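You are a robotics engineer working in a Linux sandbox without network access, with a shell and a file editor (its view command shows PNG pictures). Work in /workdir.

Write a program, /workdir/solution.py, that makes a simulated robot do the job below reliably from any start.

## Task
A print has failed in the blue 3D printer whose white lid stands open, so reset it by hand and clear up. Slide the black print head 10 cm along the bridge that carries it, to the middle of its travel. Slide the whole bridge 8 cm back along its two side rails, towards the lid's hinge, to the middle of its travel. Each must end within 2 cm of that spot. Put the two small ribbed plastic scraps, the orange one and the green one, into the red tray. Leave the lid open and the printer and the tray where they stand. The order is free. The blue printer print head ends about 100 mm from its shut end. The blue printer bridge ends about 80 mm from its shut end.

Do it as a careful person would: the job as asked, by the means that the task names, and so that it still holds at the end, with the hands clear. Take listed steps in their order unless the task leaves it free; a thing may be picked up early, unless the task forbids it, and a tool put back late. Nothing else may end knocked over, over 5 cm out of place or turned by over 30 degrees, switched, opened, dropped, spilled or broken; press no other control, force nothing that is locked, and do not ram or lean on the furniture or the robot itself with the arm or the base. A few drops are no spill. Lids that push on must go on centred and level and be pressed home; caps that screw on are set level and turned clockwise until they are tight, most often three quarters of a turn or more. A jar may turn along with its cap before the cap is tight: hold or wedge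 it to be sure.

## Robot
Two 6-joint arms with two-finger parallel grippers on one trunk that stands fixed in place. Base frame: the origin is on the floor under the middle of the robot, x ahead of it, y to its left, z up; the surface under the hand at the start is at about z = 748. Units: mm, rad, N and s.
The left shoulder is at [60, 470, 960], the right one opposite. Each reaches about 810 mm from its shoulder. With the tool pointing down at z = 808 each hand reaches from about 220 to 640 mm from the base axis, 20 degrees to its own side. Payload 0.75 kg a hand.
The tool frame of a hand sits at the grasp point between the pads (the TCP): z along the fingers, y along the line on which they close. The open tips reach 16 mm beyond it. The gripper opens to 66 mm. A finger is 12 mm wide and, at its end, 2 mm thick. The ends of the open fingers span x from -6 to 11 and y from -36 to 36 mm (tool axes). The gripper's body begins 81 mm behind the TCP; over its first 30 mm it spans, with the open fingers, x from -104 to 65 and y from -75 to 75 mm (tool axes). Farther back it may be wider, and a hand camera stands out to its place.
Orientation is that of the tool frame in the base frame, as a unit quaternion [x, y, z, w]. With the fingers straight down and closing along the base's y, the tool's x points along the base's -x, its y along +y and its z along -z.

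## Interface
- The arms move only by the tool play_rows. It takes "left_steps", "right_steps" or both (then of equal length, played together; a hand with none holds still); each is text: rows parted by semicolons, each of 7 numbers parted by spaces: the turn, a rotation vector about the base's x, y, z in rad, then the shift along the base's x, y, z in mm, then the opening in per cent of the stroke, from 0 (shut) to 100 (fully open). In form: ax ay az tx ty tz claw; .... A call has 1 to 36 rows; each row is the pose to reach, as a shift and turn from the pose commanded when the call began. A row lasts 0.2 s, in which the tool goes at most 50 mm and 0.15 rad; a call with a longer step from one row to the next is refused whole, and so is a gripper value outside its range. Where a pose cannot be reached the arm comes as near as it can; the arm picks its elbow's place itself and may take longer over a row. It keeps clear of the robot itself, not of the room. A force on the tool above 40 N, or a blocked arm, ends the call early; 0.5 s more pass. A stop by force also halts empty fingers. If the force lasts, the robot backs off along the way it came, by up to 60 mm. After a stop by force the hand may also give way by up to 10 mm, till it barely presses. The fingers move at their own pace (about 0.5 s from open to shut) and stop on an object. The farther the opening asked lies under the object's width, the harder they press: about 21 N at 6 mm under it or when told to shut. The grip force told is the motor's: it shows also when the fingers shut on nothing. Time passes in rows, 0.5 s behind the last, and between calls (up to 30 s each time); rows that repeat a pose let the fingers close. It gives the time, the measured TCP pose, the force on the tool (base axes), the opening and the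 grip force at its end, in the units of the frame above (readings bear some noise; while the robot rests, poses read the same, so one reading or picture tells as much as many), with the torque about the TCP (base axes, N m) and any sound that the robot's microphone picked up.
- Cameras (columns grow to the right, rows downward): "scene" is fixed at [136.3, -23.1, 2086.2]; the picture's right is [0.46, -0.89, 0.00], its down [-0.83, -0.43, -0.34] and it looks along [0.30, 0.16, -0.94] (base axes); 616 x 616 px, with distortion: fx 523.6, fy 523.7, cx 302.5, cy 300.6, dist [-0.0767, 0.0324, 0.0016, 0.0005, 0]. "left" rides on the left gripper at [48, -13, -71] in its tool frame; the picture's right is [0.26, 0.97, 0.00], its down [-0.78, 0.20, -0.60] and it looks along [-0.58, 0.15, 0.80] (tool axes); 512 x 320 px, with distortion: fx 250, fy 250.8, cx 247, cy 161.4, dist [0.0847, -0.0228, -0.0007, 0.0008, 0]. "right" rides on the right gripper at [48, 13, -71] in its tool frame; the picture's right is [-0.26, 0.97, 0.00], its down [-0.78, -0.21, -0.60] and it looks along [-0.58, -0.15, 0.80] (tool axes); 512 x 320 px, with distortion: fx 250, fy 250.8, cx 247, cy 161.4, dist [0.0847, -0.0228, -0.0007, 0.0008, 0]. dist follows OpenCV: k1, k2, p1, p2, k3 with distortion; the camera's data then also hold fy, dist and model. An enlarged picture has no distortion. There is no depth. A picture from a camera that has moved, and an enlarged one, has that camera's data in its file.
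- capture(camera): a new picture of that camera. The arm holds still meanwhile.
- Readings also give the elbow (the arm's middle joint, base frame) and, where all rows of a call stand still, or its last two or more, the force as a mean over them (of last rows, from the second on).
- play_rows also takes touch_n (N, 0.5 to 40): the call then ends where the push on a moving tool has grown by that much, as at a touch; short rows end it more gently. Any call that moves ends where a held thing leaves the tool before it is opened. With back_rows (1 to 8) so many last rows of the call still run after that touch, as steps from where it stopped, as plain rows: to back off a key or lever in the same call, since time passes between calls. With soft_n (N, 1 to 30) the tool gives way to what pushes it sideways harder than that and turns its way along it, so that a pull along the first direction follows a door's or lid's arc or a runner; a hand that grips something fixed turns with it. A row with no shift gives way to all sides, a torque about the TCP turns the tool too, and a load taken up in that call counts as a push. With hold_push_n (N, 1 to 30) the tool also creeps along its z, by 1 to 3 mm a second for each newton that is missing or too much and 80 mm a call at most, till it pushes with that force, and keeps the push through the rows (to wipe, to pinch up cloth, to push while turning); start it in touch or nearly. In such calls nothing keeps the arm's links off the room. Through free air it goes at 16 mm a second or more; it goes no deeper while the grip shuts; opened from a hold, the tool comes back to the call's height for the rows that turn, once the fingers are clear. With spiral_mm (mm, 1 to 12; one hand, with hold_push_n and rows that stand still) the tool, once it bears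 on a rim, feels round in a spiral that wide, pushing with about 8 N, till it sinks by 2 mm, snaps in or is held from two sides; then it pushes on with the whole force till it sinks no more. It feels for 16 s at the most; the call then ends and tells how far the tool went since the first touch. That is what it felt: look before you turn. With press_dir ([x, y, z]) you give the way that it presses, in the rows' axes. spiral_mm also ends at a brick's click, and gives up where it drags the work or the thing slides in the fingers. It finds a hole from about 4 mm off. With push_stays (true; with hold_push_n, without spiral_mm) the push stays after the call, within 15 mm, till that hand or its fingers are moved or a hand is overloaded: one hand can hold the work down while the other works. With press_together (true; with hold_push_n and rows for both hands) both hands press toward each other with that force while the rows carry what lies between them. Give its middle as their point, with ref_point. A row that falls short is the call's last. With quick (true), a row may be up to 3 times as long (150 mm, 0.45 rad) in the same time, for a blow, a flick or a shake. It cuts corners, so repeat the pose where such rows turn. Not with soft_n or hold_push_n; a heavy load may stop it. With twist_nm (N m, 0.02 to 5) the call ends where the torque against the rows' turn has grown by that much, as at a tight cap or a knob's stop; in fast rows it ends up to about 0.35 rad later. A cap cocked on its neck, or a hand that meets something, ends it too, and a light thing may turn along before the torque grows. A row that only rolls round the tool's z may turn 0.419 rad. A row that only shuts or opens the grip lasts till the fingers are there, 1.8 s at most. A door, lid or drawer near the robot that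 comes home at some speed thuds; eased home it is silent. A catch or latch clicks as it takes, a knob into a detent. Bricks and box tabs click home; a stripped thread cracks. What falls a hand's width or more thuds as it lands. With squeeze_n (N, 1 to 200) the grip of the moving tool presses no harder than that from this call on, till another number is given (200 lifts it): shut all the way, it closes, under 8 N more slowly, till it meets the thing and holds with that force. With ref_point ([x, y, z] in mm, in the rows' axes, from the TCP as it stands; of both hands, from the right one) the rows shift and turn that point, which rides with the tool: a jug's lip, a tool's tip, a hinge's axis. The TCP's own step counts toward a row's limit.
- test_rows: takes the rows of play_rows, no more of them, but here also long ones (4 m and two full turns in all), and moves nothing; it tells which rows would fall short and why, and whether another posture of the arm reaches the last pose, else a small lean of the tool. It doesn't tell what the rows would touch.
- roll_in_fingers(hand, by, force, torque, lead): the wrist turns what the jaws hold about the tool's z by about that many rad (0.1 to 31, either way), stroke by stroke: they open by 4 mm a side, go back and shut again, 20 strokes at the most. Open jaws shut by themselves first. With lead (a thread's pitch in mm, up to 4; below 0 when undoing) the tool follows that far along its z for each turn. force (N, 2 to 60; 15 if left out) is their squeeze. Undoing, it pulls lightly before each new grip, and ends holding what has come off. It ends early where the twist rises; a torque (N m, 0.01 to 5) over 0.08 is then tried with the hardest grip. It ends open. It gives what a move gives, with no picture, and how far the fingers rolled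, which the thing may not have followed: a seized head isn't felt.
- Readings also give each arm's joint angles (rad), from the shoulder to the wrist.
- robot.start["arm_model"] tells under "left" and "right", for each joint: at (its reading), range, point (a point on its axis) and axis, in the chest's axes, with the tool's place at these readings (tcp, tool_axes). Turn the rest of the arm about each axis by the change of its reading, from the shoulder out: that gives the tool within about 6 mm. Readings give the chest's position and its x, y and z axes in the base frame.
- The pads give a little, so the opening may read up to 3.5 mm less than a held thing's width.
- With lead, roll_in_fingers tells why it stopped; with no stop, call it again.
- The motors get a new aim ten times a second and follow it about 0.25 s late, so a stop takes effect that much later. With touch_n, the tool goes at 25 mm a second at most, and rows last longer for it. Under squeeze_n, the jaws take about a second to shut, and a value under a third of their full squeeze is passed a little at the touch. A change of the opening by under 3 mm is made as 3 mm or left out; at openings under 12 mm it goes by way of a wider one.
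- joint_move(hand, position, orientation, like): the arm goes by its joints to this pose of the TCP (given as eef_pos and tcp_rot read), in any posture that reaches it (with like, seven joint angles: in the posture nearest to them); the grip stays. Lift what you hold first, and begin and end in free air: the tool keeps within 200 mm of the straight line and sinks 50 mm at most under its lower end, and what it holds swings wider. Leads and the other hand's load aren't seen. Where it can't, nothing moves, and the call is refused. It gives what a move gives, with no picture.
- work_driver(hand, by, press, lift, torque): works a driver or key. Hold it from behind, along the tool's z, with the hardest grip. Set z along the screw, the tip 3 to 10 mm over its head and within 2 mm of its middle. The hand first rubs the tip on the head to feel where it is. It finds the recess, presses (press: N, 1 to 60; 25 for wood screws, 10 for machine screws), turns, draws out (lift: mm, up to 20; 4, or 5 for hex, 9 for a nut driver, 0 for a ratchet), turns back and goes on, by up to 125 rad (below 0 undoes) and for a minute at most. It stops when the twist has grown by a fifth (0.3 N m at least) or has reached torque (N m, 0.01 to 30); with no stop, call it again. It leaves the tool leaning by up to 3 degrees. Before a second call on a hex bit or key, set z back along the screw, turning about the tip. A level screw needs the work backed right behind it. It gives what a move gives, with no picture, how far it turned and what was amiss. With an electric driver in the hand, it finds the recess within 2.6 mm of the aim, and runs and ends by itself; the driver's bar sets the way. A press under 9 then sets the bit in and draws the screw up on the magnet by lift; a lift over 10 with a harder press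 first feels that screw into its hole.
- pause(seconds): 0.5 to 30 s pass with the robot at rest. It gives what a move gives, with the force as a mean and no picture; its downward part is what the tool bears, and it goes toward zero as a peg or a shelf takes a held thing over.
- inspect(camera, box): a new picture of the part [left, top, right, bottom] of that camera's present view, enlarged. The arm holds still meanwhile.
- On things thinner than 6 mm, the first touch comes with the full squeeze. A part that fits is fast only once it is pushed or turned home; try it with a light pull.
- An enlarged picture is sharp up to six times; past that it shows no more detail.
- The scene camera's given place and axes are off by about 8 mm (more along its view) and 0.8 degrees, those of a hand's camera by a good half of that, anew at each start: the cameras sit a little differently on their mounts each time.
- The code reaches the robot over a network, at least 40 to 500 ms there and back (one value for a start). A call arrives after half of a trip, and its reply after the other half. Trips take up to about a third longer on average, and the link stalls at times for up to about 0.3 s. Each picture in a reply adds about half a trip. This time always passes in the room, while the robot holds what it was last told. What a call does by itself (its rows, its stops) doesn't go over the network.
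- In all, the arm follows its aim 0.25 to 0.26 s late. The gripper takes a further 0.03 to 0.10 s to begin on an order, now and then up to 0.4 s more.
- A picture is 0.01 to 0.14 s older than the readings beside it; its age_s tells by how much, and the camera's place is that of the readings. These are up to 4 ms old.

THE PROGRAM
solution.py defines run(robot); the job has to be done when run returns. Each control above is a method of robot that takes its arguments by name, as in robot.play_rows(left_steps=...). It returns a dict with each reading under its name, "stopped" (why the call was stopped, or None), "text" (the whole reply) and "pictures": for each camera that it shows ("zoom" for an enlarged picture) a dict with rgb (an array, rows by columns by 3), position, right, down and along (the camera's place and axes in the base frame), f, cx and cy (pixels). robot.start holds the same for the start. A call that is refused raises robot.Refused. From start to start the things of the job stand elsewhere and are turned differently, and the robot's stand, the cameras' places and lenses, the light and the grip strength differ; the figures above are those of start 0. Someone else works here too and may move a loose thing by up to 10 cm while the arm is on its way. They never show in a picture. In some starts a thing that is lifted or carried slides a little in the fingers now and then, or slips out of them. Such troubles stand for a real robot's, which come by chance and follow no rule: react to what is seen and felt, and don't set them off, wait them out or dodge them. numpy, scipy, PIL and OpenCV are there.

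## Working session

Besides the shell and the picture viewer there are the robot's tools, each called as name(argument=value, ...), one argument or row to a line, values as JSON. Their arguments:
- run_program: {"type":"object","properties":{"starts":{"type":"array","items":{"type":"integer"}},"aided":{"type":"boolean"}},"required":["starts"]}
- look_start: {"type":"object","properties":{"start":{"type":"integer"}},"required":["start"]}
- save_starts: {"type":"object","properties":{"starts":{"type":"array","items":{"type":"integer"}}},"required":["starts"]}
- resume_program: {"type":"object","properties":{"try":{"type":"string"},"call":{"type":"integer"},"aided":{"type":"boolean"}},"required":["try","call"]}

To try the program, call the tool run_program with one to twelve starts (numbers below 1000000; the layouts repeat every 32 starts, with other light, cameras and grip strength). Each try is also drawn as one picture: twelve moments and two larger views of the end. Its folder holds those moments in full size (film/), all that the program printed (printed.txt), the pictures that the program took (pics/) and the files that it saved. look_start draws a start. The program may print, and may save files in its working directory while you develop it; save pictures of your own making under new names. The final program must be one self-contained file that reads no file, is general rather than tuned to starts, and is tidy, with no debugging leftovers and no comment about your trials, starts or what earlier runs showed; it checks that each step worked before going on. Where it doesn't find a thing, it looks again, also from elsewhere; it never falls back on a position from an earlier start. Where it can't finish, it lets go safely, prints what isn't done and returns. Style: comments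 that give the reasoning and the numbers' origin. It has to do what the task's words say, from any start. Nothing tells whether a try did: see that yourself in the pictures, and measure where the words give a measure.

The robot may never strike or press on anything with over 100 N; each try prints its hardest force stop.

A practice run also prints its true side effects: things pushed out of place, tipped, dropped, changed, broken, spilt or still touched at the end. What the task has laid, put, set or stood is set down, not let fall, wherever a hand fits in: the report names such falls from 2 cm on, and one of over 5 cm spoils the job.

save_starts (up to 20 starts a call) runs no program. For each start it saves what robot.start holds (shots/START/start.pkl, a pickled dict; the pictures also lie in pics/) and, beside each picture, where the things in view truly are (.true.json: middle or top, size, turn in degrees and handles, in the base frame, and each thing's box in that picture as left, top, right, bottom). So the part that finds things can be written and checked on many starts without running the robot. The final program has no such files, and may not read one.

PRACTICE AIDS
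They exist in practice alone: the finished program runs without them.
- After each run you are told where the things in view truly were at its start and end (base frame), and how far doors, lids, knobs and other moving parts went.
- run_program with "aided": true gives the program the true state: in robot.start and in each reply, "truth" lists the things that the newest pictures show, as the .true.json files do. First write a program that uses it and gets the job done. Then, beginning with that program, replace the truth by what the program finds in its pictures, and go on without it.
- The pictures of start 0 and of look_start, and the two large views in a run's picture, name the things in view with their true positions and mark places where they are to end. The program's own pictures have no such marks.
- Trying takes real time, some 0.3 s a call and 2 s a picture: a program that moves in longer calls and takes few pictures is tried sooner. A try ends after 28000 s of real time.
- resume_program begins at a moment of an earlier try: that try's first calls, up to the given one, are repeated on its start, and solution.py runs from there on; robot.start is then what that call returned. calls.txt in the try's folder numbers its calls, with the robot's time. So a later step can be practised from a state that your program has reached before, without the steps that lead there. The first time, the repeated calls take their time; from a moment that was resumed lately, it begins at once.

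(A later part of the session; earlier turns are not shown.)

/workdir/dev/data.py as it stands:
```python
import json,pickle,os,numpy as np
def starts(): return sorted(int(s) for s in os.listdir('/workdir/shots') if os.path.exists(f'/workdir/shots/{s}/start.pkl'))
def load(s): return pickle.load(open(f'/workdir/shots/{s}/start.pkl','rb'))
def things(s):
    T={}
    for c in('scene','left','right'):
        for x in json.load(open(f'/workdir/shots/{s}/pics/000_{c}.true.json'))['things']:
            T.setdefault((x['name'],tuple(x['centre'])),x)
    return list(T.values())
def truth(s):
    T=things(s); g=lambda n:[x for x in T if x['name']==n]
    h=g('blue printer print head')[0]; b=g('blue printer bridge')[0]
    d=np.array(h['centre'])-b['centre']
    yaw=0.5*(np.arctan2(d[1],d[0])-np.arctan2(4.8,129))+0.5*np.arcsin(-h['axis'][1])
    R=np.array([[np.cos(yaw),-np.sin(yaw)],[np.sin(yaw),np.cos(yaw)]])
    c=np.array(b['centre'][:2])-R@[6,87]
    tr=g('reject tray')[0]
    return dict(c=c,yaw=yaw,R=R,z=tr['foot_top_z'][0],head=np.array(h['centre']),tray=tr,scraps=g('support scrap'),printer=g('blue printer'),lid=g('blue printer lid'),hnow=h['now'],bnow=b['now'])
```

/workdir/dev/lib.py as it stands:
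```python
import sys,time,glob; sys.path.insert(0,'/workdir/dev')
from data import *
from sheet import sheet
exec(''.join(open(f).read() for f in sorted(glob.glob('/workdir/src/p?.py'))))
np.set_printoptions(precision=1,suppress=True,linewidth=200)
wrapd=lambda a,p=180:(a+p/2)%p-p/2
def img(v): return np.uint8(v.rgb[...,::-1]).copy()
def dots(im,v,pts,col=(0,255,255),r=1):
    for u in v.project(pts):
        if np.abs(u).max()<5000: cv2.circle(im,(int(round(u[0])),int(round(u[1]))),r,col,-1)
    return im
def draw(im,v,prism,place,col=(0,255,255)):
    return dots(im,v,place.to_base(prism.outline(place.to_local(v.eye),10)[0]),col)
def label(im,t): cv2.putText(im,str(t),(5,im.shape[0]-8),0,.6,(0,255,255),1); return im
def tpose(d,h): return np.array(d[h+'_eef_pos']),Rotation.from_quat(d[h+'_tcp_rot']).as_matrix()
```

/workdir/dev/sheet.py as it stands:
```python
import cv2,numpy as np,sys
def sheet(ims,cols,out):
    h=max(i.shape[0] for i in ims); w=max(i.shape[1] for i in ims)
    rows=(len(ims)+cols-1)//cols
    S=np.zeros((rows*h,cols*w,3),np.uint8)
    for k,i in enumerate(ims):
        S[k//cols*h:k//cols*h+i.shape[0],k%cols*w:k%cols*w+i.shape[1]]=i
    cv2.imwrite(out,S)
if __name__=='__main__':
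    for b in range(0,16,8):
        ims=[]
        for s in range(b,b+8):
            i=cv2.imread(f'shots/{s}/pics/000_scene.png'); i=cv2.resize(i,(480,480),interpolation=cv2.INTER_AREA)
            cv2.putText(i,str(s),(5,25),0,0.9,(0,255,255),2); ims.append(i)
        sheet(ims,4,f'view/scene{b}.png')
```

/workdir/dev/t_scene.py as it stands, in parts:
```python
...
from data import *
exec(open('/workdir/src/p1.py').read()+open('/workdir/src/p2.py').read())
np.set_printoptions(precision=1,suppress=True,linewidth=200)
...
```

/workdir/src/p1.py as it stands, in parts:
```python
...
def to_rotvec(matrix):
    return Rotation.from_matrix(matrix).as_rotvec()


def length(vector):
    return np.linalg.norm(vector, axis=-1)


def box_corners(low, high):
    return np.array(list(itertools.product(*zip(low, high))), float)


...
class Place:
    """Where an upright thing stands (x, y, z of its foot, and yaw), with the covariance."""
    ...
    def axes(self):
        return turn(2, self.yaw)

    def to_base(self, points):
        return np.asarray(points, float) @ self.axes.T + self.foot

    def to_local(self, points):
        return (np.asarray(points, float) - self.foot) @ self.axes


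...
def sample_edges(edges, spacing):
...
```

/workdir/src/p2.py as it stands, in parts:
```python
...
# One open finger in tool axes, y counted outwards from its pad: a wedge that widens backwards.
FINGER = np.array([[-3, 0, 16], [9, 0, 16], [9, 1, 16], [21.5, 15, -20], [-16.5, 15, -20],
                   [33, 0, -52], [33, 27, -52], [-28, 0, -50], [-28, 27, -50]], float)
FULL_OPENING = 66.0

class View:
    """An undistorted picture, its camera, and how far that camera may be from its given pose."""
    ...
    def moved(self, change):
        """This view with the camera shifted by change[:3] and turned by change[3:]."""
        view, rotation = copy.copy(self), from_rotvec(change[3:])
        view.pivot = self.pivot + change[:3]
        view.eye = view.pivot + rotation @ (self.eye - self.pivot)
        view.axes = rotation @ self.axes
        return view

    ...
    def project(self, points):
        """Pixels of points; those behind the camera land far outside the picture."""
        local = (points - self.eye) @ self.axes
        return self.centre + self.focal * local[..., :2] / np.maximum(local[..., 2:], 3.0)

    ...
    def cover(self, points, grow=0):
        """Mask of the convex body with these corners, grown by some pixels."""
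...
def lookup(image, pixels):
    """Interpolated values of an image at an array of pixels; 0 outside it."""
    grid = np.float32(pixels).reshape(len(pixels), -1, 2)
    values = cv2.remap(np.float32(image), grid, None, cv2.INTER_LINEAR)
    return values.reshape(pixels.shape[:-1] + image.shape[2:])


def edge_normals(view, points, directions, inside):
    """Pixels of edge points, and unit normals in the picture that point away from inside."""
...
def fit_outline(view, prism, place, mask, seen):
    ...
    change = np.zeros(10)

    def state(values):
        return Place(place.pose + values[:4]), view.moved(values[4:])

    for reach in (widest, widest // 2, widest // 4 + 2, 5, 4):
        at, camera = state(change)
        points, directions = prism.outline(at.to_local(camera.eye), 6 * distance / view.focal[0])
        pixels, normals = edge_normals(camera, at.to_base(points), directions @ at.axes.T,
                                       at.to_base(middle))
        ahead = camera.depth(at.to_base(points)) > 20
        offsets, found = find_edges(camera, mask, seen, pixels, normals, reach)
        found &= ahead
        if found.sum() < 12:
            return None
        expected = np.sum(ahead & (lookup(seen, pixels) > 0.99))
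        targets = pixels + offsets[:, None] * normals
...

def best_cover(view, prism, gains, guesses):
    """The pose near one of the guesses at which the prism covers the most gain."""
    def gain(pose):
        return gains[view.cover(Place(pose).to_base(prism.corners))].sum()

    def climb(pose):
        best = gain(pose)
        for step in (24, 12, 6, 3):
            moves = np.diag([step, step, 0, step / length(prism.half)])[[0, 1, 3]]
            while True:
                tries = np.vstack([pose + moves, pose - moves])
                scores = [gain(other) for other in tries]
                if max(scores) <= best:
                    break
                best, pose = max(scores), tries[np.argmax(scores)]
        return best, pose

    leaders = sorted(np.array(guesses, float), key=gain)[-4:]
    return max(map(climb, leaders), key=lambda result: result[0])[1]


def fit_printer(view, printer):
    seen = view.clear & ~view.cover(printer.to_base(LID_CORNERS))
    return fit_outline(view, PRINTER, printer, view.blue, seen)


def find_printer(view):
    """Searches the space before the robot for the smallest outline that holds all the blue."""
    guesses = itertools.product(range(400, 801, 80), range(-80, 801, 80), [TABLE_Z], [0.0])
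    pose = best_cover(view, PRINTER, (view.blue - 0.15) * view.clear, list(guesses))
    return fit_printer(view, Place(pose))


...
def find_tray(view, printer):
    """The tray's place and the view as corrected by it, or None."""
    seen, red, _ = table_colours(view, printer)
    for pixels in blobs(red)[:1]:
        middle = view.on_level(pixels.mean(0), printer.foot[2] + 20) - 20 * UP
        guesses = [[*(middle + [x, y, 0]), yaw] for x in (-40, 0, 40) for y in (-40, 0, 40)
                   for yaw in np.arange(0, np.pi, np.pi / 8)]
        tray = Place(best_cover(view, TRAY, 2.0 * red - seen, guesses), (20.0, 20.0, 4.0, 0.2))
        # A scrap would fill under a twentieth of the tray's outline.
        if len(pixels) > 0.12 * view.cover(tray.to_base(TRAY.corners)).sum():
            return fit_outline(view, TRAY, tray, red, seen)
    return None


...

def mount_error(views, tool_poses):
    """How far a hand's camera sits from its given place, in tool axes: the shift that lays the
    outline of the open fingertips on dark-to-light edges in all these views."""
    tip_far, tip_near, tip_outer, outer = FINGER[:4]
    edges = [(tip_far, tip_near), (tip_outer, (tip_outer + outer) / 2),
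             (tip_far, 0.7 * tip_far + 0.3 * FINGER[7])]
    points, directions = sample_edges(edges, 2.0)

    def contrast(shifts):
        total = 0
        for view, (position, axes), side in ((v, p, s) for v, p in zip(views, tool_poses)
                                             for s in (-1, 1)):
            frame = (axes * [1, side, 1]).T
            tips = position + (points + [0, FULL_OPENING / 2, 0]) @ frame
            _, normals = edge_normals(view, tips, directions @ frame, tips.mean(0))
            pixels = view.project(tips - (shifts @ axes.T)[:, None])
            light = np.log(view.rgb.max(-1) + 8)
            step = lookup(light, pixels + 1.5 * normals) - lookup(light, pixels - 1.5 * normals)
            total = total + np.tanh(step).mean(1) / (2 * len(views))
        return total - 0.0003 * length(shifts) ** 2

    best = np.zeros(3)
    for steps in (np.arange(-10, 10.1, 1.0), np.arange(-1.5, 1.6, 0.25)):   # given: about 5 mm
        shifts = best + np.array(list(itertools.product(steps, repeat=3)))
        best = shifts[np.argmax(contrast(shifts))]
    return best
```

View /workdir/view/a.png

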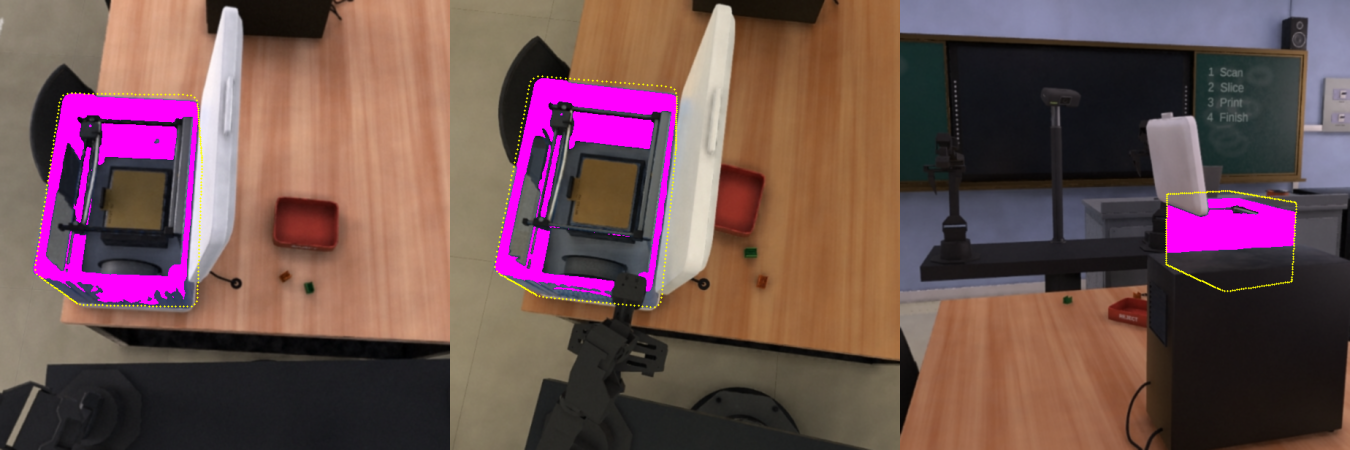

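```bash
cd /workdir; python3 - <<'E'
import re
s=open('src/p2.py').read()
s=s.replace('''def best_cover(view, prism, gains, guesses):
    """The pose near one of the guesses at which the prism covers the most gain."""
    def gain(pose):
        return gains[view.cover(Place(pose).to_base(prism.corners))].sum()
''','''def best_cover(views, gains, prism, guesses):
    """The pose near one of the guesses at which the prism covers the most gain in the views."""
    def gain(pose):
        corners = Place(pose).to_base(prism.corners)
        return sum(image[view.cover(corners)].sum() for view, image in zip(views, gains))
''')
s=s.replace('''def find_printer(view):
    """Searches the space before the robot for the smallest outline that holds all the blue."""
    guesses = itertools.product(range(400, 801, 80), range(-80, 801, 80), [TABLE_Z], [0.0])
    pose = best_cover(view, PRINTER, (view.blue - 0.15) * view.clear, list(guesses))
    return fit_printer(view, Place(pose))
''','''def find_printer(scene, hand_views):
    """Searches the space before the robot for the outline that holds all the blue and little
    else. Dark things may stand in front of it, so they hardly count against it."""
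    views = [scene, *hand_views]
    gains = [np.where(view.blue, 1.0, np.where(view.rgb.max(-1) > 60, -0.3, -0.03)) * view.clear
             * (1.0 if view is scene else 0.2) for view in views]      # the hands are much nearer
    guesses = itertools.product(range(400, 801, 80), range(-80, 801, 80), [TABLE_Z], [0.0])
    return Place(best_cover(views, gains, PRINTER, list(guesses)))
''')
s=s.replace("tray = Place(best_cover(view, TRAY, 2.0 * red - seen, guesses), (20.0, 20.0, 4.0, 0.2))","tray = Place(best_cover([view], [2.0 * red - seen], TRAY, guesses), (20, 20, 4, 0.2))")
open('src/p2.py','w').write(s)
E
cat >> dev/lib.py <<'E'
def hview(pic,p,R,width=66,mount=np.zeros(3),grow=14):
    v=View(pic,p,R@mount)
    for side in(-1,1): v.clear=v.clear&~v.cover(p+(FINGER+[0,width/2,0])*[1,side,1]@R.T,grow)
    return v
E
python3 - <<'E'
import sys; sys.path.insert(0,'/workdir/dev')
from lib import *
for s,pts in((19,[(240,410),(200,412),(262,300),(262,200),(150,385)]),(107,[(150,400),(200,410),(295,300),(300,200)]),(134,[(100,380),(100,20),(300,380)]),(9,[(30,100),(200,250)])):
    v=View(load(s)['pictures']['scene']); print(s,[(v.rgb[y,x].round(),round(float(v.redness[y,x]+v.yellowness[y,x]),2)) for x,y in pts])
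E=[];H=[]
for s in starts():
    d=load(s); t=truth(s); v=View(d['pictures']['scene']); hv=[hview(d['pictures'][h],*tpose(d,h)) for h in('left','right')]
    err=lambda P:[*(P.foot-[*t['c'],t['z']]),np.degrees(P.yaw-t['yaw'])]
    P=find_printer(v,hv); e=err(P); r=fit_printer(v,P)
    if r is None: print(s,'no fit',np.array(e))
    else: P=r[0]
    e+=err(P); E.append(e)
    if np.abs(e).max()>33: print(s,np.array(e))
    TP=Place([*t['c'],t['z'],t['yaw']],(.5,.5,.5,.003)); r=fit_printer(hv[0],TP)
    if r: H.append([*(r[1].pivot-hv[0].pivot),*np.degrees(to_rotvec(r[1].axes@hv[0].axes.T))])
E=np.array(E); print(E.mean(0),E.std(0),np.abs(E).max(0)); H=np.array(H); print(len(H),H.mean(0),H.std(0),np.abs(H).max(0))
T,sc,out=pickle.load(open('dev/e2_0.pkl','rb')); t=truth(0); TP=Place([*t['c'],t['z'],t['yaw']],(.5,.5,.5,.003))
L=[o for o in out if o[1]=='left' and o[4]>65]
m=mount_error([View(o[5]) for o in L[:3]],[o[2] for o in L[:3]]); print('mount',m,[mount_error([View(o[5])],[o[2]]) for o in L])
print([mount_error([View(o[5])],[o[2]]) for o in out if o[1]=='right' and o[4]>65])
for k,o in enumerate(out[:18]):
    v=hview(o[5],*o[2],o[4],m,6); r=fit_printer(v,TP)
    if r: print(k,o[0],r[1].pivot-v.pivot,np.degrees(to_rotvec(r[1].axes@v.axes.T)))
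E
```

```text
19 [(array([48., 57., 87.], dtype=float32), -0.53), (array([ 43.,  60., 101.], dtype=float32), -0.76), (array([ 99., 104., 130.], dtype=float32), -0.26), (array([ 40.,  74., 128.], dtype=float32), -1.04), (array([ 20.,  55., 105.], dtype=float32), -1.4)]
107 [(array([ 66.,  82., 104.], dtype=float32), -0.41), (array([72., 81., 99.], dtype=float32), -0.28), (array([174., 178., 183.], dtype=float32), -0.05), (array([ 30.,  80., 125.], dtype=float32), -1.25)]
134 [(array([31., 29., 35.], dtype=float32), -0.11), (array([130., 131., 161.], dtype=float32), -0.21), (array([43., 40., 41.], dtype=float32), 0.04)]
9 [(array([110., 102., 107.], dtype=float32), 0.02), (array([174., 159., 175.], dtype=float32), -0.0)]
37 [-33.2  18.9   0.   -2.6 -17.2   4.2  -1.7   1.1]
102 [15.3 33.1 -2.   5.2 -1.4 28.6 -9.3  0.7]
134 [  3.3 -55.9  -2.   -1.8 -14.4 -47.6  -1.4  -0.2]
[-0.5  7.3 -1.   0.1 -2.6  3.3 -5.3  0. ] [12.  13.1  5.1  1.4 11.1 12.6  5.3  0.5] [33.2 55.9 10.   5.2 28.3 47.6 16.4  1.6]
33 [-0.3 -1.   0.8 -0.6  0.5  0.1] [2.4 3.1 1.9 2.6 2.5 2.5] [ 8.6 11.6  5.8  5.6  5.7  7.2]
mount [-2.2 -0.8  9.2] [array([-0.5, -2.5,  2.5]), array([-2. , -0.8,  9.5]), array([-3. , -0.5, 10.2]), array([-2.5, -0.2, 10.8]), array([-1.5, -0.5, 10.2])]
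[array([ 1.8, -1.8,  5. ]), array([ 1.8, -1.8,  4.5]), array([ 1.8, -1.8,  5.5]), array([ 1.8, -1. ,  5.2]), array([ 2. , -2. ,  4.5]), array([ 2.2, -1.8,  4.5])]
0 start [-10.   -1.8   9.9] [-0.4  1.7 -1.1]
1 view0 [-11.4   2.   15.5] [-3.   0.3  1. ]
2 view1 [-7.1  1.5 11.4] [-3.2  0.6  0.5]
3 view2 [-0. -0.  0.] [-1.5  0.1 -0.2]
4 view3 [-2.1 -0.6  1.1] [-1.4 -0.1  0.2]
5 view4 [-2.   1.1  4.1] [ 0.8 -3.9 -2.5]
6 view5 [0.1 6.4 8.5] [-2.4 -0.8  0.3]
7 rods [0.1 0.  2.4] [ 8.7  0.4 -0.9]
8 moved [0.  0.  1.1] [-1.8 -2.3  0. ]
9 up [-0.3  5.2 10.1] [-0.8 -0.1  4.8]
10 overhead [-0.9  2.6  6.3] [-0.7 -0.2  4.3]
11 touch [-0.5  2.   6.4] [-0.8 -0.5  3.2]
12 pre [-1.3  3.4  7.1] [-0.8  0.6  5.4]Traceback (most recent call last):
  File "<stdin>", line 22, in <module>
  File "<string>", line 321, in fit_printer
  File "<string>", line 267, in fit_outline
  File "<string>", line 76, in to_base
ValueError: matmul: Input operand 1 has a mismatch in its core dimension 0, with gufunc signature (n?,k),(k,m?)->(n?,m?) (size 3 is different from 0)
```

```bash
cd /workdir; cat > dev/t_finger.py <<'E'
import sys; sys.path.insert(0,'/workdir/dev')
from lib import *
from scipy.optimize import least_squares
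def edges(g):
    xn,xf,z,y,dx,dy,fx,fy,th=g
    a=np.array([xf,y,z]); b=np.array([xn,y,z]); c=b+[0,th,0]
    u=np.linspace(.1,1,10)[:,None]; w=np.linspace(.2,.8,5)[:,None]
    E=[(a,b,w),(c,c+[dx,dy,-22],u),(a,a+[fx,fy,-35],u)]
    return np.vstack([p+(q-p)*t for p,q,t in E]),np.vstack([np.tile((q-p)/length(q-p),(len(t),1)) for p,q,t in E])
g=np.array([9,-3,16,33,7.6,8.5,-13.2,0,1.]); D=[]
for s in starts():
    d=load(s)
    for h in('right','left'):
        p,R=tpose(d,h); v=View(d['pictures'][h]); v.pivot=v.eye
        D.append([s,h,v,p,R,np.r_[R@mount_error([v],[(p,R)]),0,0,0]])
def pts(g,p,R):
    P,T=edges(g); return np.vstack([p+P*[1,s,1]@R.T for s in(-1,1)]),np.vstack([T*[1,s,1]@R.T for s in(-1,1)])
for it in range(4):
    obs=[]
    for x in D:
        s,h,v,p,R,c=x; P,T=pts(g,p,R); w=v.moved(c)
        px,n=edge_normals(w,P,T,np.repeat([P[:25].mean(0),P[25:].mean(0)],25,0))
        t=np.arange(-6,6.1,.25); L=np.log(v.rgb+8)
        C=lookup(v.rgb,px[:,None]+t[:,None]*n[:,None]); G=length(C[:,8:]-C[:,:-8]); k=G.argmax(1); tg=px+t[4:-4][k,None]*n
        f=lambda c:np.r_[np.sum((v.moved(c).project(P)-tg)*n,1),c[:3]/3,c[3:]/.005]
        r=least_squares(f,c,loss='soft_l1',f_scale=1.); x[5]=r.x
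        if np.mean(np.abs(r.fun[:50])<1.5)>.85: obs.append((x,tg,n))
    def F(z):
        out=[]
        for i,(x,tg,n) in enumerate(obs):
            c=z[9+6*i:15+6*i]; out+=[np.sum((x[2].moved(c).project(pts(z[:9],x[3],x[4])[0])-tg)*n,1),c[:3]/3,c[3:]/.005]
        return np.concatenate(out)
    sp=np.zeros((56*len(obs),9+6*len(obs))); sp[:,:9]=1
    for i in range(len(obs)): sp[56*i:56*i+56,9+6*i:15+6*i]=1
    r=least_squares(F,np.concatenate([g]+[o[0][5] for o in obs]),jac_sparsity=sp,loss='soft_l1',x_scale='jac',max_nfev=30); g=r.x[:9]
    print(len(obs),g.round(2),np.std(r.fun))
    for i,o in enumerate(obs): o[0][5]=r.x[9+6*i:15+6*i]
for h in('left','right'):
    C=np.array([np.r_[o[0][2].axes.T@o[0][5][:3],np.degrees(o[0][5][3:])*10] for o in obs if o[0][1]==h]); print(h,len(C),C.mean(0),C.std(0),np.abs(C).max(0))
pickle.dump({(o[0][0],o[0][1]):o[0][4].T@o[0][5][:3] for o in obs},open('dev/mounts.pkl','wb'))
E
time python3 dev/t_finger.py
```

```text
Traceback (most recent call last):
  File "/workdir/dev/t_finger.py", line 35, in <module>
    r=least_squares(F,np.concatenate([g]+[o[0][5] for o in obs]),jac_sparsity=sp,loss='soft_l1',x_scale='jac',max_nfev=30); g=r.x[:9]
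  File "/workdir/dev/t_finger.py", line 32, in F
    return np.concatenate(out)
           ~~~~~~~~~~~~~~^^^^^
ValueError: need at least one array to concatenate

real	0m9.969s
user	0m9.066s
sys	0m1.612s
```

```bash
cd /workdir; sed -i 's/if np.mean(np.abs(r.fun\[:50\])<1.5)>.85/if np.mean(np.abs(r.fun[:50])<(4,3,2,1.5,1.2)[it])>(.6,.7,.8,.85,.85)[it]/; s/for it in range(4)/for it in range(5)/' dev/t_finger.py; cat >> dev/t_finger.py <<'E'
ims=[]
for x in D[2:8]:
    s,h,v,p,R,c=x; ims.append(dots(img(v),v.moved(c),pts(g,p,R)[0],(0,0,255))[40:240])
sheet(ims,3,'view/a.png')
E
time python3 dev/t_finger.py
```

```text
138 [ 30.8  25.2 -31.8  15.    7.3   6.2 -12.   -0.1  -1.1] 2.434072760926061
30 [ 32.   26.7 -31.4  15.1   7.5   5.2 -11.8   0.4   0.8] 2.569519522676758Traceback (most recent call last):
  File "/workdir/dev/t_finger.py", line 35, in <module>
    r=least_squares(F,np.concatenate([g]+[o[0][5] for o in obs]),jac_sparsity=sp,loss='soft_l1',x_scale='jac',max_nfev=30); g=r.x[:9]
    return func(*args, **kwargs)
    vector_fun = VectorFunction(
        fun_wrapped,
    ...<6 lines>...
        workers=workers
    )
    self._update_fun()
    ~~~~~~~~~~~~~~~~^^
    self.f = self.fun_wrapped(xp_copy(self.x))
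             ~~~~~~~~~~~~~~~~^^^^^^^^^^^^^^^^^
    return np.atleast_1d(self.fun(x))
                         ~~~~~~~~^^^
    return self.f(x, *self.args, **self.kwargs)
           ~~~~~~^^^^^^^^^^^^^^^^^^^^^^^^^^^^^^
  File "/workdir/dev/t_finger.py", line 32, in F
    return np.concatenate(out)
           ~~~~~~~~~~~~~~^^^^^
ValueError: need at least one array to concatenate

real	0m19.661s
user	0m18.776s
sys	0m1.620s
```

View /workdir/view/a.png

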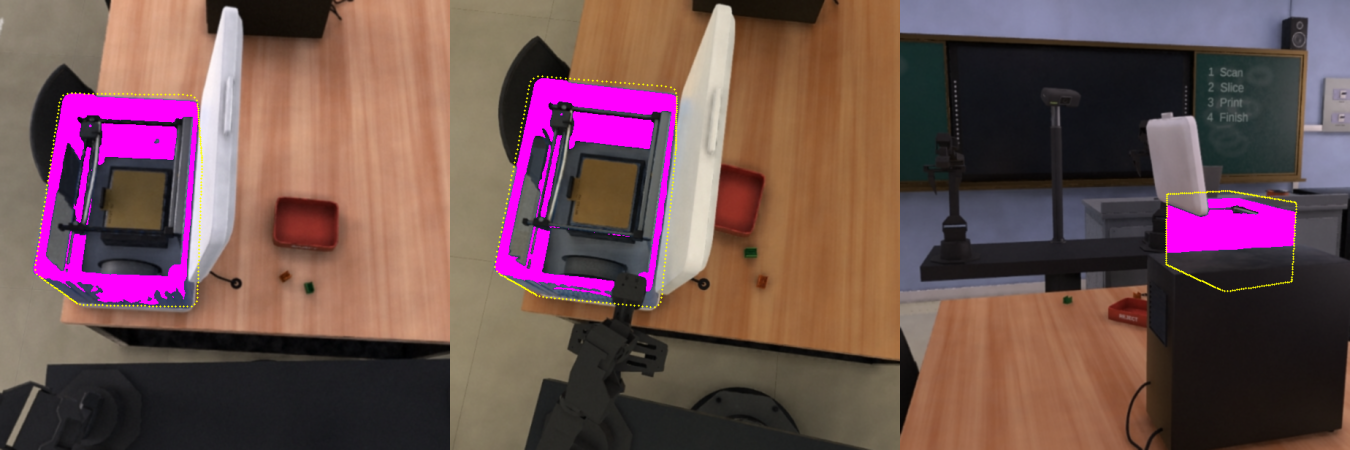

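```bash
cd /workdir; python3 - <<'E'
s=open('dev/t_finger.py').read()
s=s[:s.index('for it in range')]
s=s.replace("for s in starts():","for s in (1,13,23):")
s+='''
ims=[]
for x in D:
    s,h,v,p,R,c=x; print(R.T@c[:3]); ims.append(cv2.resize(dots(img(v),v.moved(c),pts(g,p,R)[0],(0,0,255),0)[60:240,60:440],None,fx=1.6,fy=1.6))
sheet(ims,3,'view/a.png')
'''
exec(s)
E
```

```text
[-1.8  0.3  7. ]
[-8.  2.  2.]
[-7.8  3.   0. ]
[-3.8  5.   9.8]
[-1.  3.  6.]
[-6.  -1.8  2.5]
```

View /workdir/view/a.png

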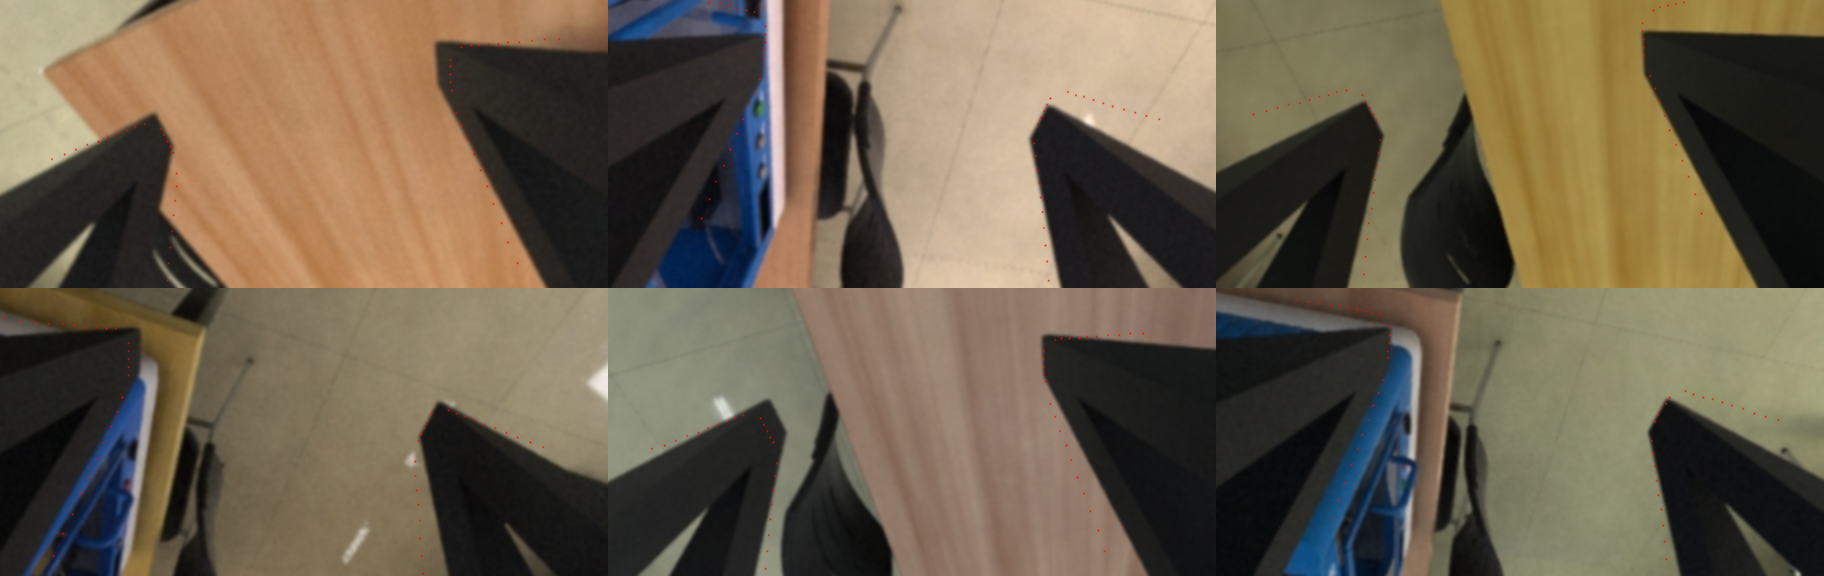

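```bash
cd /workdir; cat > dev/t_finger2.py <<'E'
import sys; sys.path.insert(0,'/workdir/dev')
from lib import *
from scipy.optimize import least_squares
O=[(1,(0,0),[[(155,115),(173,150),(0,200),(160,210)],[(436,42),(439,85),(607,51),(540,287)]]),(13,(1216,0),[[(1365,101),(1383,134),(1216,178),(1349,287)],[(1644,31),(1646,73),(1823,37),(1755,287)]]),(23,(608,288),[[(769,400),(785,435),(608,485),(752,575)],[(1043,335),(1045,377),(1215,349),(1152,575)]])]
V=[(View(load(s)['pictures']['right']),*tpose(load(s),'right'),(np.array(x)-o+.5)/1.6-.5+60) for s,o,x in O]
def F(z):
    xn,xf,dx,fx,fy,zz=z[:6]; out=[[zz-16]]
    for i,(v,p,R,X) in enumerate(V):
        c=z[6+6*i:12+6*i]; w=v.moved(c); out+=[c[:3]/3,c[3:]/.005]
        for side,x in zip((-1,1),X):
            u=w.project(p+np.array([[xn,33,zz],[xf,33,zz],[xn+dx,41.5,zz-22],[xf+fx,33+fy,zz-35]])*[1,side,1]@R.T)
            out+=[u[0]-x[0],u[1]-x[1]]
            for k in(0,1):
                d=u[k+2]-u[k]; d/=length(d); e=x[k+2]-u[k]; out.append([d[0]*e[1]-d[1]*e[0]])
    return np.concatenate(out)
r=least_squares(F,np.r_[9,-3,7,-13,0,16,np.zeros(18)]); print(r.x[:6],r.fun.std(),r.x[6:].reshape(3,6)[:,:3])
E
python3 dev/t_finger2.py
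```

```text
[10.9  0.7  4.9 -8.7  1.4 15.6] 0.7487645370690897 [[-0.2  2.2 -2.5]
 [ 1.4  2.6  0.1]
 [-1.2  1.  -1. ]]
```

```bash
cd /workdir; python3 - <<'E'
s=open('src/p2.py').read()
s=s.replace('''FINGER = np.array([[-3, 0, 16], [9, 0, 16], [9, 1, 16], [21.5, 15, -20], [-16.5, 15, -20],
                   [33, 0, -52], [33, 27, -52], [-28, 0, -50], [-28, 27, -50]], float)''','''FINGER = np.array([[0.7, 0, 15.6], [10.9, 0, 15.6], [10.9, 0.01, 15.6], [18.9, 14, -20], [-8, 14, -20],
                   [33, 0, -52], [33, 27, -52], [-15.7, 2.6, -50], [-22, 27, -50]], float)''')
open('src/p2.py','w').write(s)
s=open('dev/t_finger.py').read()
s=s.replace("xn,xf,z,y,dx,dy,fx,fy,th=g","xn,xf,z,y,dx,dy,fx,fy,th=g; y=33.3; th=0").replace("g=np.array([9,-3,16,33,7.6,8.5,-13.2,0,1.])","g=np.array([10.9,.7,15.6,33,4.9,8.5,-8.7,1.4,0.])").replace("ims.append(dots(img(v),v.moved(c),pts(g,p,R)[0],(0,0,255))[40:240])","pass").replace("sheet(ims,3,'view/a.png')","")
open('dev/t_finger.py','w').write(s)
E
python3 dev/t_finger.py
```

```text
138 [  8.4  -2.1  16.9  33.    4.2  10.4 -11.3   2.8   0. ] 0.8525963252068786
138 [  8.4  -2.1  16.9  33.    4.2  10.4 -11.6   2.9   0. ] 0.9163777227598734
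135 [  8.5  -2.   17.1  33.    4.2  10.5 -11.6   2.9   0. ] 0.8861823509702093
132 [  8.5  -2.   17.1  33.    4.2  10.5 -11.6   2.9   0. ] 0.8760311423461186
128 [  8.5  -2.   17.1  33.    4.2  10.6 -11.6   2.9   0. ] 0.8519585810785101
left 61 [ 0.4  0.4  0.5 -0.3  0.1  1.2] [2.8 2.6 5.8 1.4 1.1 3. ] [ 7.7  6.3 12.6  4.5  3.6  9.3]
right 67 [ 1.3 -0.2 -0.8  1.  -0.  -1.3] [2.6 2.4 5.6 1.9 0.9 3.6] [ 6.9  5.  15.4  7.2  2.6 24.6]
```

```bash
cd /workdir; python3 - <<'E'
s=open('src/p2.py').read()
a=s.index("FINGER = np.array"); b=s.index("FULL_OPENING")
s=s[:a]+'''FINGER = np.array([[-2, 0.3, 17], [8.5, 0.3, 17], [12.7, 10.9, -5], [-13.6, 3.2, -18],
                   [30, 6, -52], [26, 30, -52], [-25, 6, -52], [-25, 28, -52]])
'''+s[b:]
a=s.index("def mount_error")
s=s[:a]+'''def mount_error(pictures):
    """How far a hand's camera sits from its given place, in tool axes: the shift that lays the
    outline of the open fingertips on edges in all the pictures (view, TCP position, tool axes)."""
    points, directions = sample_edges(FINGER[[[0, 1], [1, 2], [0, 3]]], 2.0)

    def contrast(shifts):
        total = 0
        for (view, position, axes), side in itertools.product(pictures, (-1, 1)):
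            frame = (axes * [1, side, 1]).T
            tips = position + (points + [0, FULL_OPENING / 2, 0]) @ frame
            _, normals = edge_normals(view, tips, directions @ frame, tips.mean(0))
            pixels = view.project(tips - (shifts @ axes.T)[:, None])
            logs = np.log(view.rgb + 8)
            step = lookup(logs, pixels + 1.5 * normals) - lookup(logs, pixels - 1.5 * normals)
            # The fingers are black, so beside them at least one channel is brighter.
            total = total + np.tanh(step.max(-1)).mean(1) / (2 * len(pictures))
        return total - 0.0001 * length(shifts) ** 2

    # It is off by about 3 mm across its view and twice that along it.
    view, _, axes = pictures[0]
    best = np.zeros(3)
    for steps in (np.arange(-10, 10.1, 1.0), np.arange(-1.5, 1.6, 0.25)):
        grid = np.array(list(itertools.product(steps, steps, 2 * steps)))
        shifts = best + grid @ view.axes.T @ axes
        best = shifts[np.argmax(contrast(shifts))]
    return best
'''
s=s.replace('''        pixels, normals = edge_normals(camera, at.to_base(points)''','''        if not len(points):
            return None
        pixels, normals = edge_normals(camera, at.to_base(points)''')
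open('src/p2.py','w').write(s)
E
python3 - <<'E'
import sys; sys.path.insert(0,'/workdir/dev')
from lib import *
M=pickle.load(open('dev/mounts.pkl','rb')); D=[]
for (s,h),m in M.items():
    d=load(s); e=mount_error([(View(d['pictures'][h]),*tpose(d,h))]); D.append(e-m)
    if h=='left':
        t=truth(s); TP=Place([*t['c'],t['z'],t['yaw']],(.5,.5,.5,.003)); v=hview(d['pictures'][h],*tpose(d,h)); v.spread[:3]=30; r=fit_printer(v,TP)
        if r and d['left_eef_pos'][1]<400: print(s,'finger',e,'pnp',(r[1].eye-v.eye)@tpose(d,h)[1],'pnp tcp',(r[1].pivot-v.pivot)@tpose(d,h)[1],np.degrees(to_rotvec(r[1].axes@v.axes.T)))
D=np.array(D); print(D.mean(0),D.std(0),np.sort(length(D))[-6:])
T,sc,out=pickle.load(open('dev/e2_0.pkl','rb')); t=truth(0); TP=Place([*t['c'],t['z'],t['yaw']],(.5,.5,.5,.003))
L=[o for o in out if o[1]=='left' and o[4]>65]
m=mount_error([(View(o[5]),*o[2]) for o in L[:3]]); print('mount',m,*[mount_error([(View(o[5]),*o[2])]) for o in L])
for k,o in enumerate(out[:18]):
    v=hview(o[5],*o[2],o[4],m,6); r=fit_printer(v,TP)
    if r: print(k,o[0],r[1].pivot-v.pivot,np.degrees(to_rotvec(r[1].axes@v.axes.T)))
E
```

```text
4 finger [-3.8 -0.8  0.5] pnp [ 15.4   9.3 -21.1] pnp tcp [ 18.9   3.2 -18. ] [-2.7  3.3 -3.3]
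6 finger [0.5 1.9 1.3] pnp [ 42.4 -22.6 -50.1] pnp tcp [ 39.5 -20.3 -52.7] [ 5.6 -1.3 -5.3]
18 finger [-1.1  1.8  7. ] pnp [ -15.   -10.4 -100.9] pnp tcp [ -7.9  -1.4 -98.6] [ 7.9  5.9 -1.2]
36 finger [-5.1  6.   9.5] pnp [ -37.6    9.4 -107.4] pnp tcp [ -27.3   14.7 -102.5] [ 7.4  9.2 -5.5]
52 finger [-2.2  0.3 -1.6] pnp [-29.1 -26.5 -91. ] pnp tcp [-23.5 -22.6 -88.2] [0.5 3.6 4.2]
55 finger [-3.1  1.1  3.2] pnp [ 2.1  3.4 -3. ] pnp tcp [ 1.1 -1.  -3. ] [-2.1 -0.5 -2.1]
58 finger [-0.8  0.2 -3.1] pnp [ 9.4 -4.1 -4.2] pnp tcp [11.3 -7.8 -2.4] [-3.9  1.3  1.4]
59 finger [ 0.9 -1.8  1.6] pnp [ 81.   31.6 -62.2] pnp tcp [ 75.1  25.2 -65.7] [-7.5 -5.3  3. ]
63 finger [ 0.7 -1.2 -1.8] pnp [ 1.4 -6.5 -5.5] pnp tcp [-2. -6. -8.] [ 0.6 -2.7 -0.3]
107 finger [-1.1  0.3  2.9] pnp [ 8.2  1.6 -1.9] pnp tcp [ 9.5 -3.8 -0.3] [-3.8  1.1 -0.8]
[-0.1  0.1  0.8] [0.5 0.7 1.4] [4.5 4.7 6.9 7.6 7.9 9.6]
mount [-0.5 -0.9  0.4] [ 1.4 -3.5 -6.4] [-0.4 -1.2  0.5] [-0.8 -0.6 -0.4] [-0.6 -0.6  1. ] [ 0.3 -0.9  1. ]
0 start [-5.4 -4.1  9.2] [-0.4  2.2 -0.2]
1 view0 [-7.1 -0.6  9.6] [-2.5  0.4  1. ]
2 view1 [-5.3 -0.7  8. ] [-2.7  0.6  0.4]
3 view2 [-0. -0.  0.] [-1.9  0.1 -0.1]
4 view3 [-1.8 -1.4  0.4] [-1.6 -0.   0. ]
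5 view4 [-2.5 -0.5  1.7] [-0.1 -2.5 -1.3]
6 view5 [-0.   3.3  4.3] [-2.4 -0.5  0.7]
7 rods [-0.1  2.2  6.9] [-2.6  0.   0.3]
9 up [-0.5  3.2  4.9] [-1.  -0.1  4.4]
10 overhead [ 0.8 -0.5  2.5] [-0.8 -1.5 -1.2]
11 touch [ 1.1 -0.7  2.5] [-0.9 -1.5 -1.4]
12 pre [-1.   2.3  4. ] [-1.2  0.7  3.8]
15 up [-6.3  1.7 12.2] [-2.9  1.9 -0.4]
16 end [-0.   0.   0.1] [-2.4  0.1  0.3]
17 view [-0.7 -1.7  0.2] [-4.1 -2.3  3. ]
```

```bash
cd /workdir; python3 - <<'E'
import sys; sys.path.insert(0,'/workdir/dev')
from lib import *
T,sc,out=pickle.load(open('dev/e2_0.pkl','rb')); t=truth(0); TP=Place([*t['c'],t['z'],t['yaw']],(.5,.5,.5,.003))
m=np.array([-.5,-.9,.4]); ims=[]
for k in(1,2,6,12,15,9):
    o=out[k]; v=hview(o[5],*o[2],o[4],m,6); r=fit_printer(v,TP); im=img(v); im=np.uint8(255*(im/255)**.6); im[~v.clear]//=3
    h=[x for x in o[6] if 'head' in x['name']][0]; hc=TP.to_local(h['centre']); hc[0]=135-h['now']
    B=TP.to_base(box_corners([hc[0]-20,hc[1]-20,304],[hc[0]+20,hc[1]+20,348]))
    w=r[1]; w.focal=w.focal*1.25; w.centre=(w.centre+.5)*1.25-.5; v=copy.copy(v); v.focal=w.focal; v.centre=w.centre; im=cv2.resize(im,None,fx=1.25,fy=1.25)
    draw(im,w,PRINTER,TP); dots(im,w,B,(0,255,0)); ims.append(label(im[:300],k))
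sheet(ims,3,'view/a.png')
E
```

```text
(no output)
```

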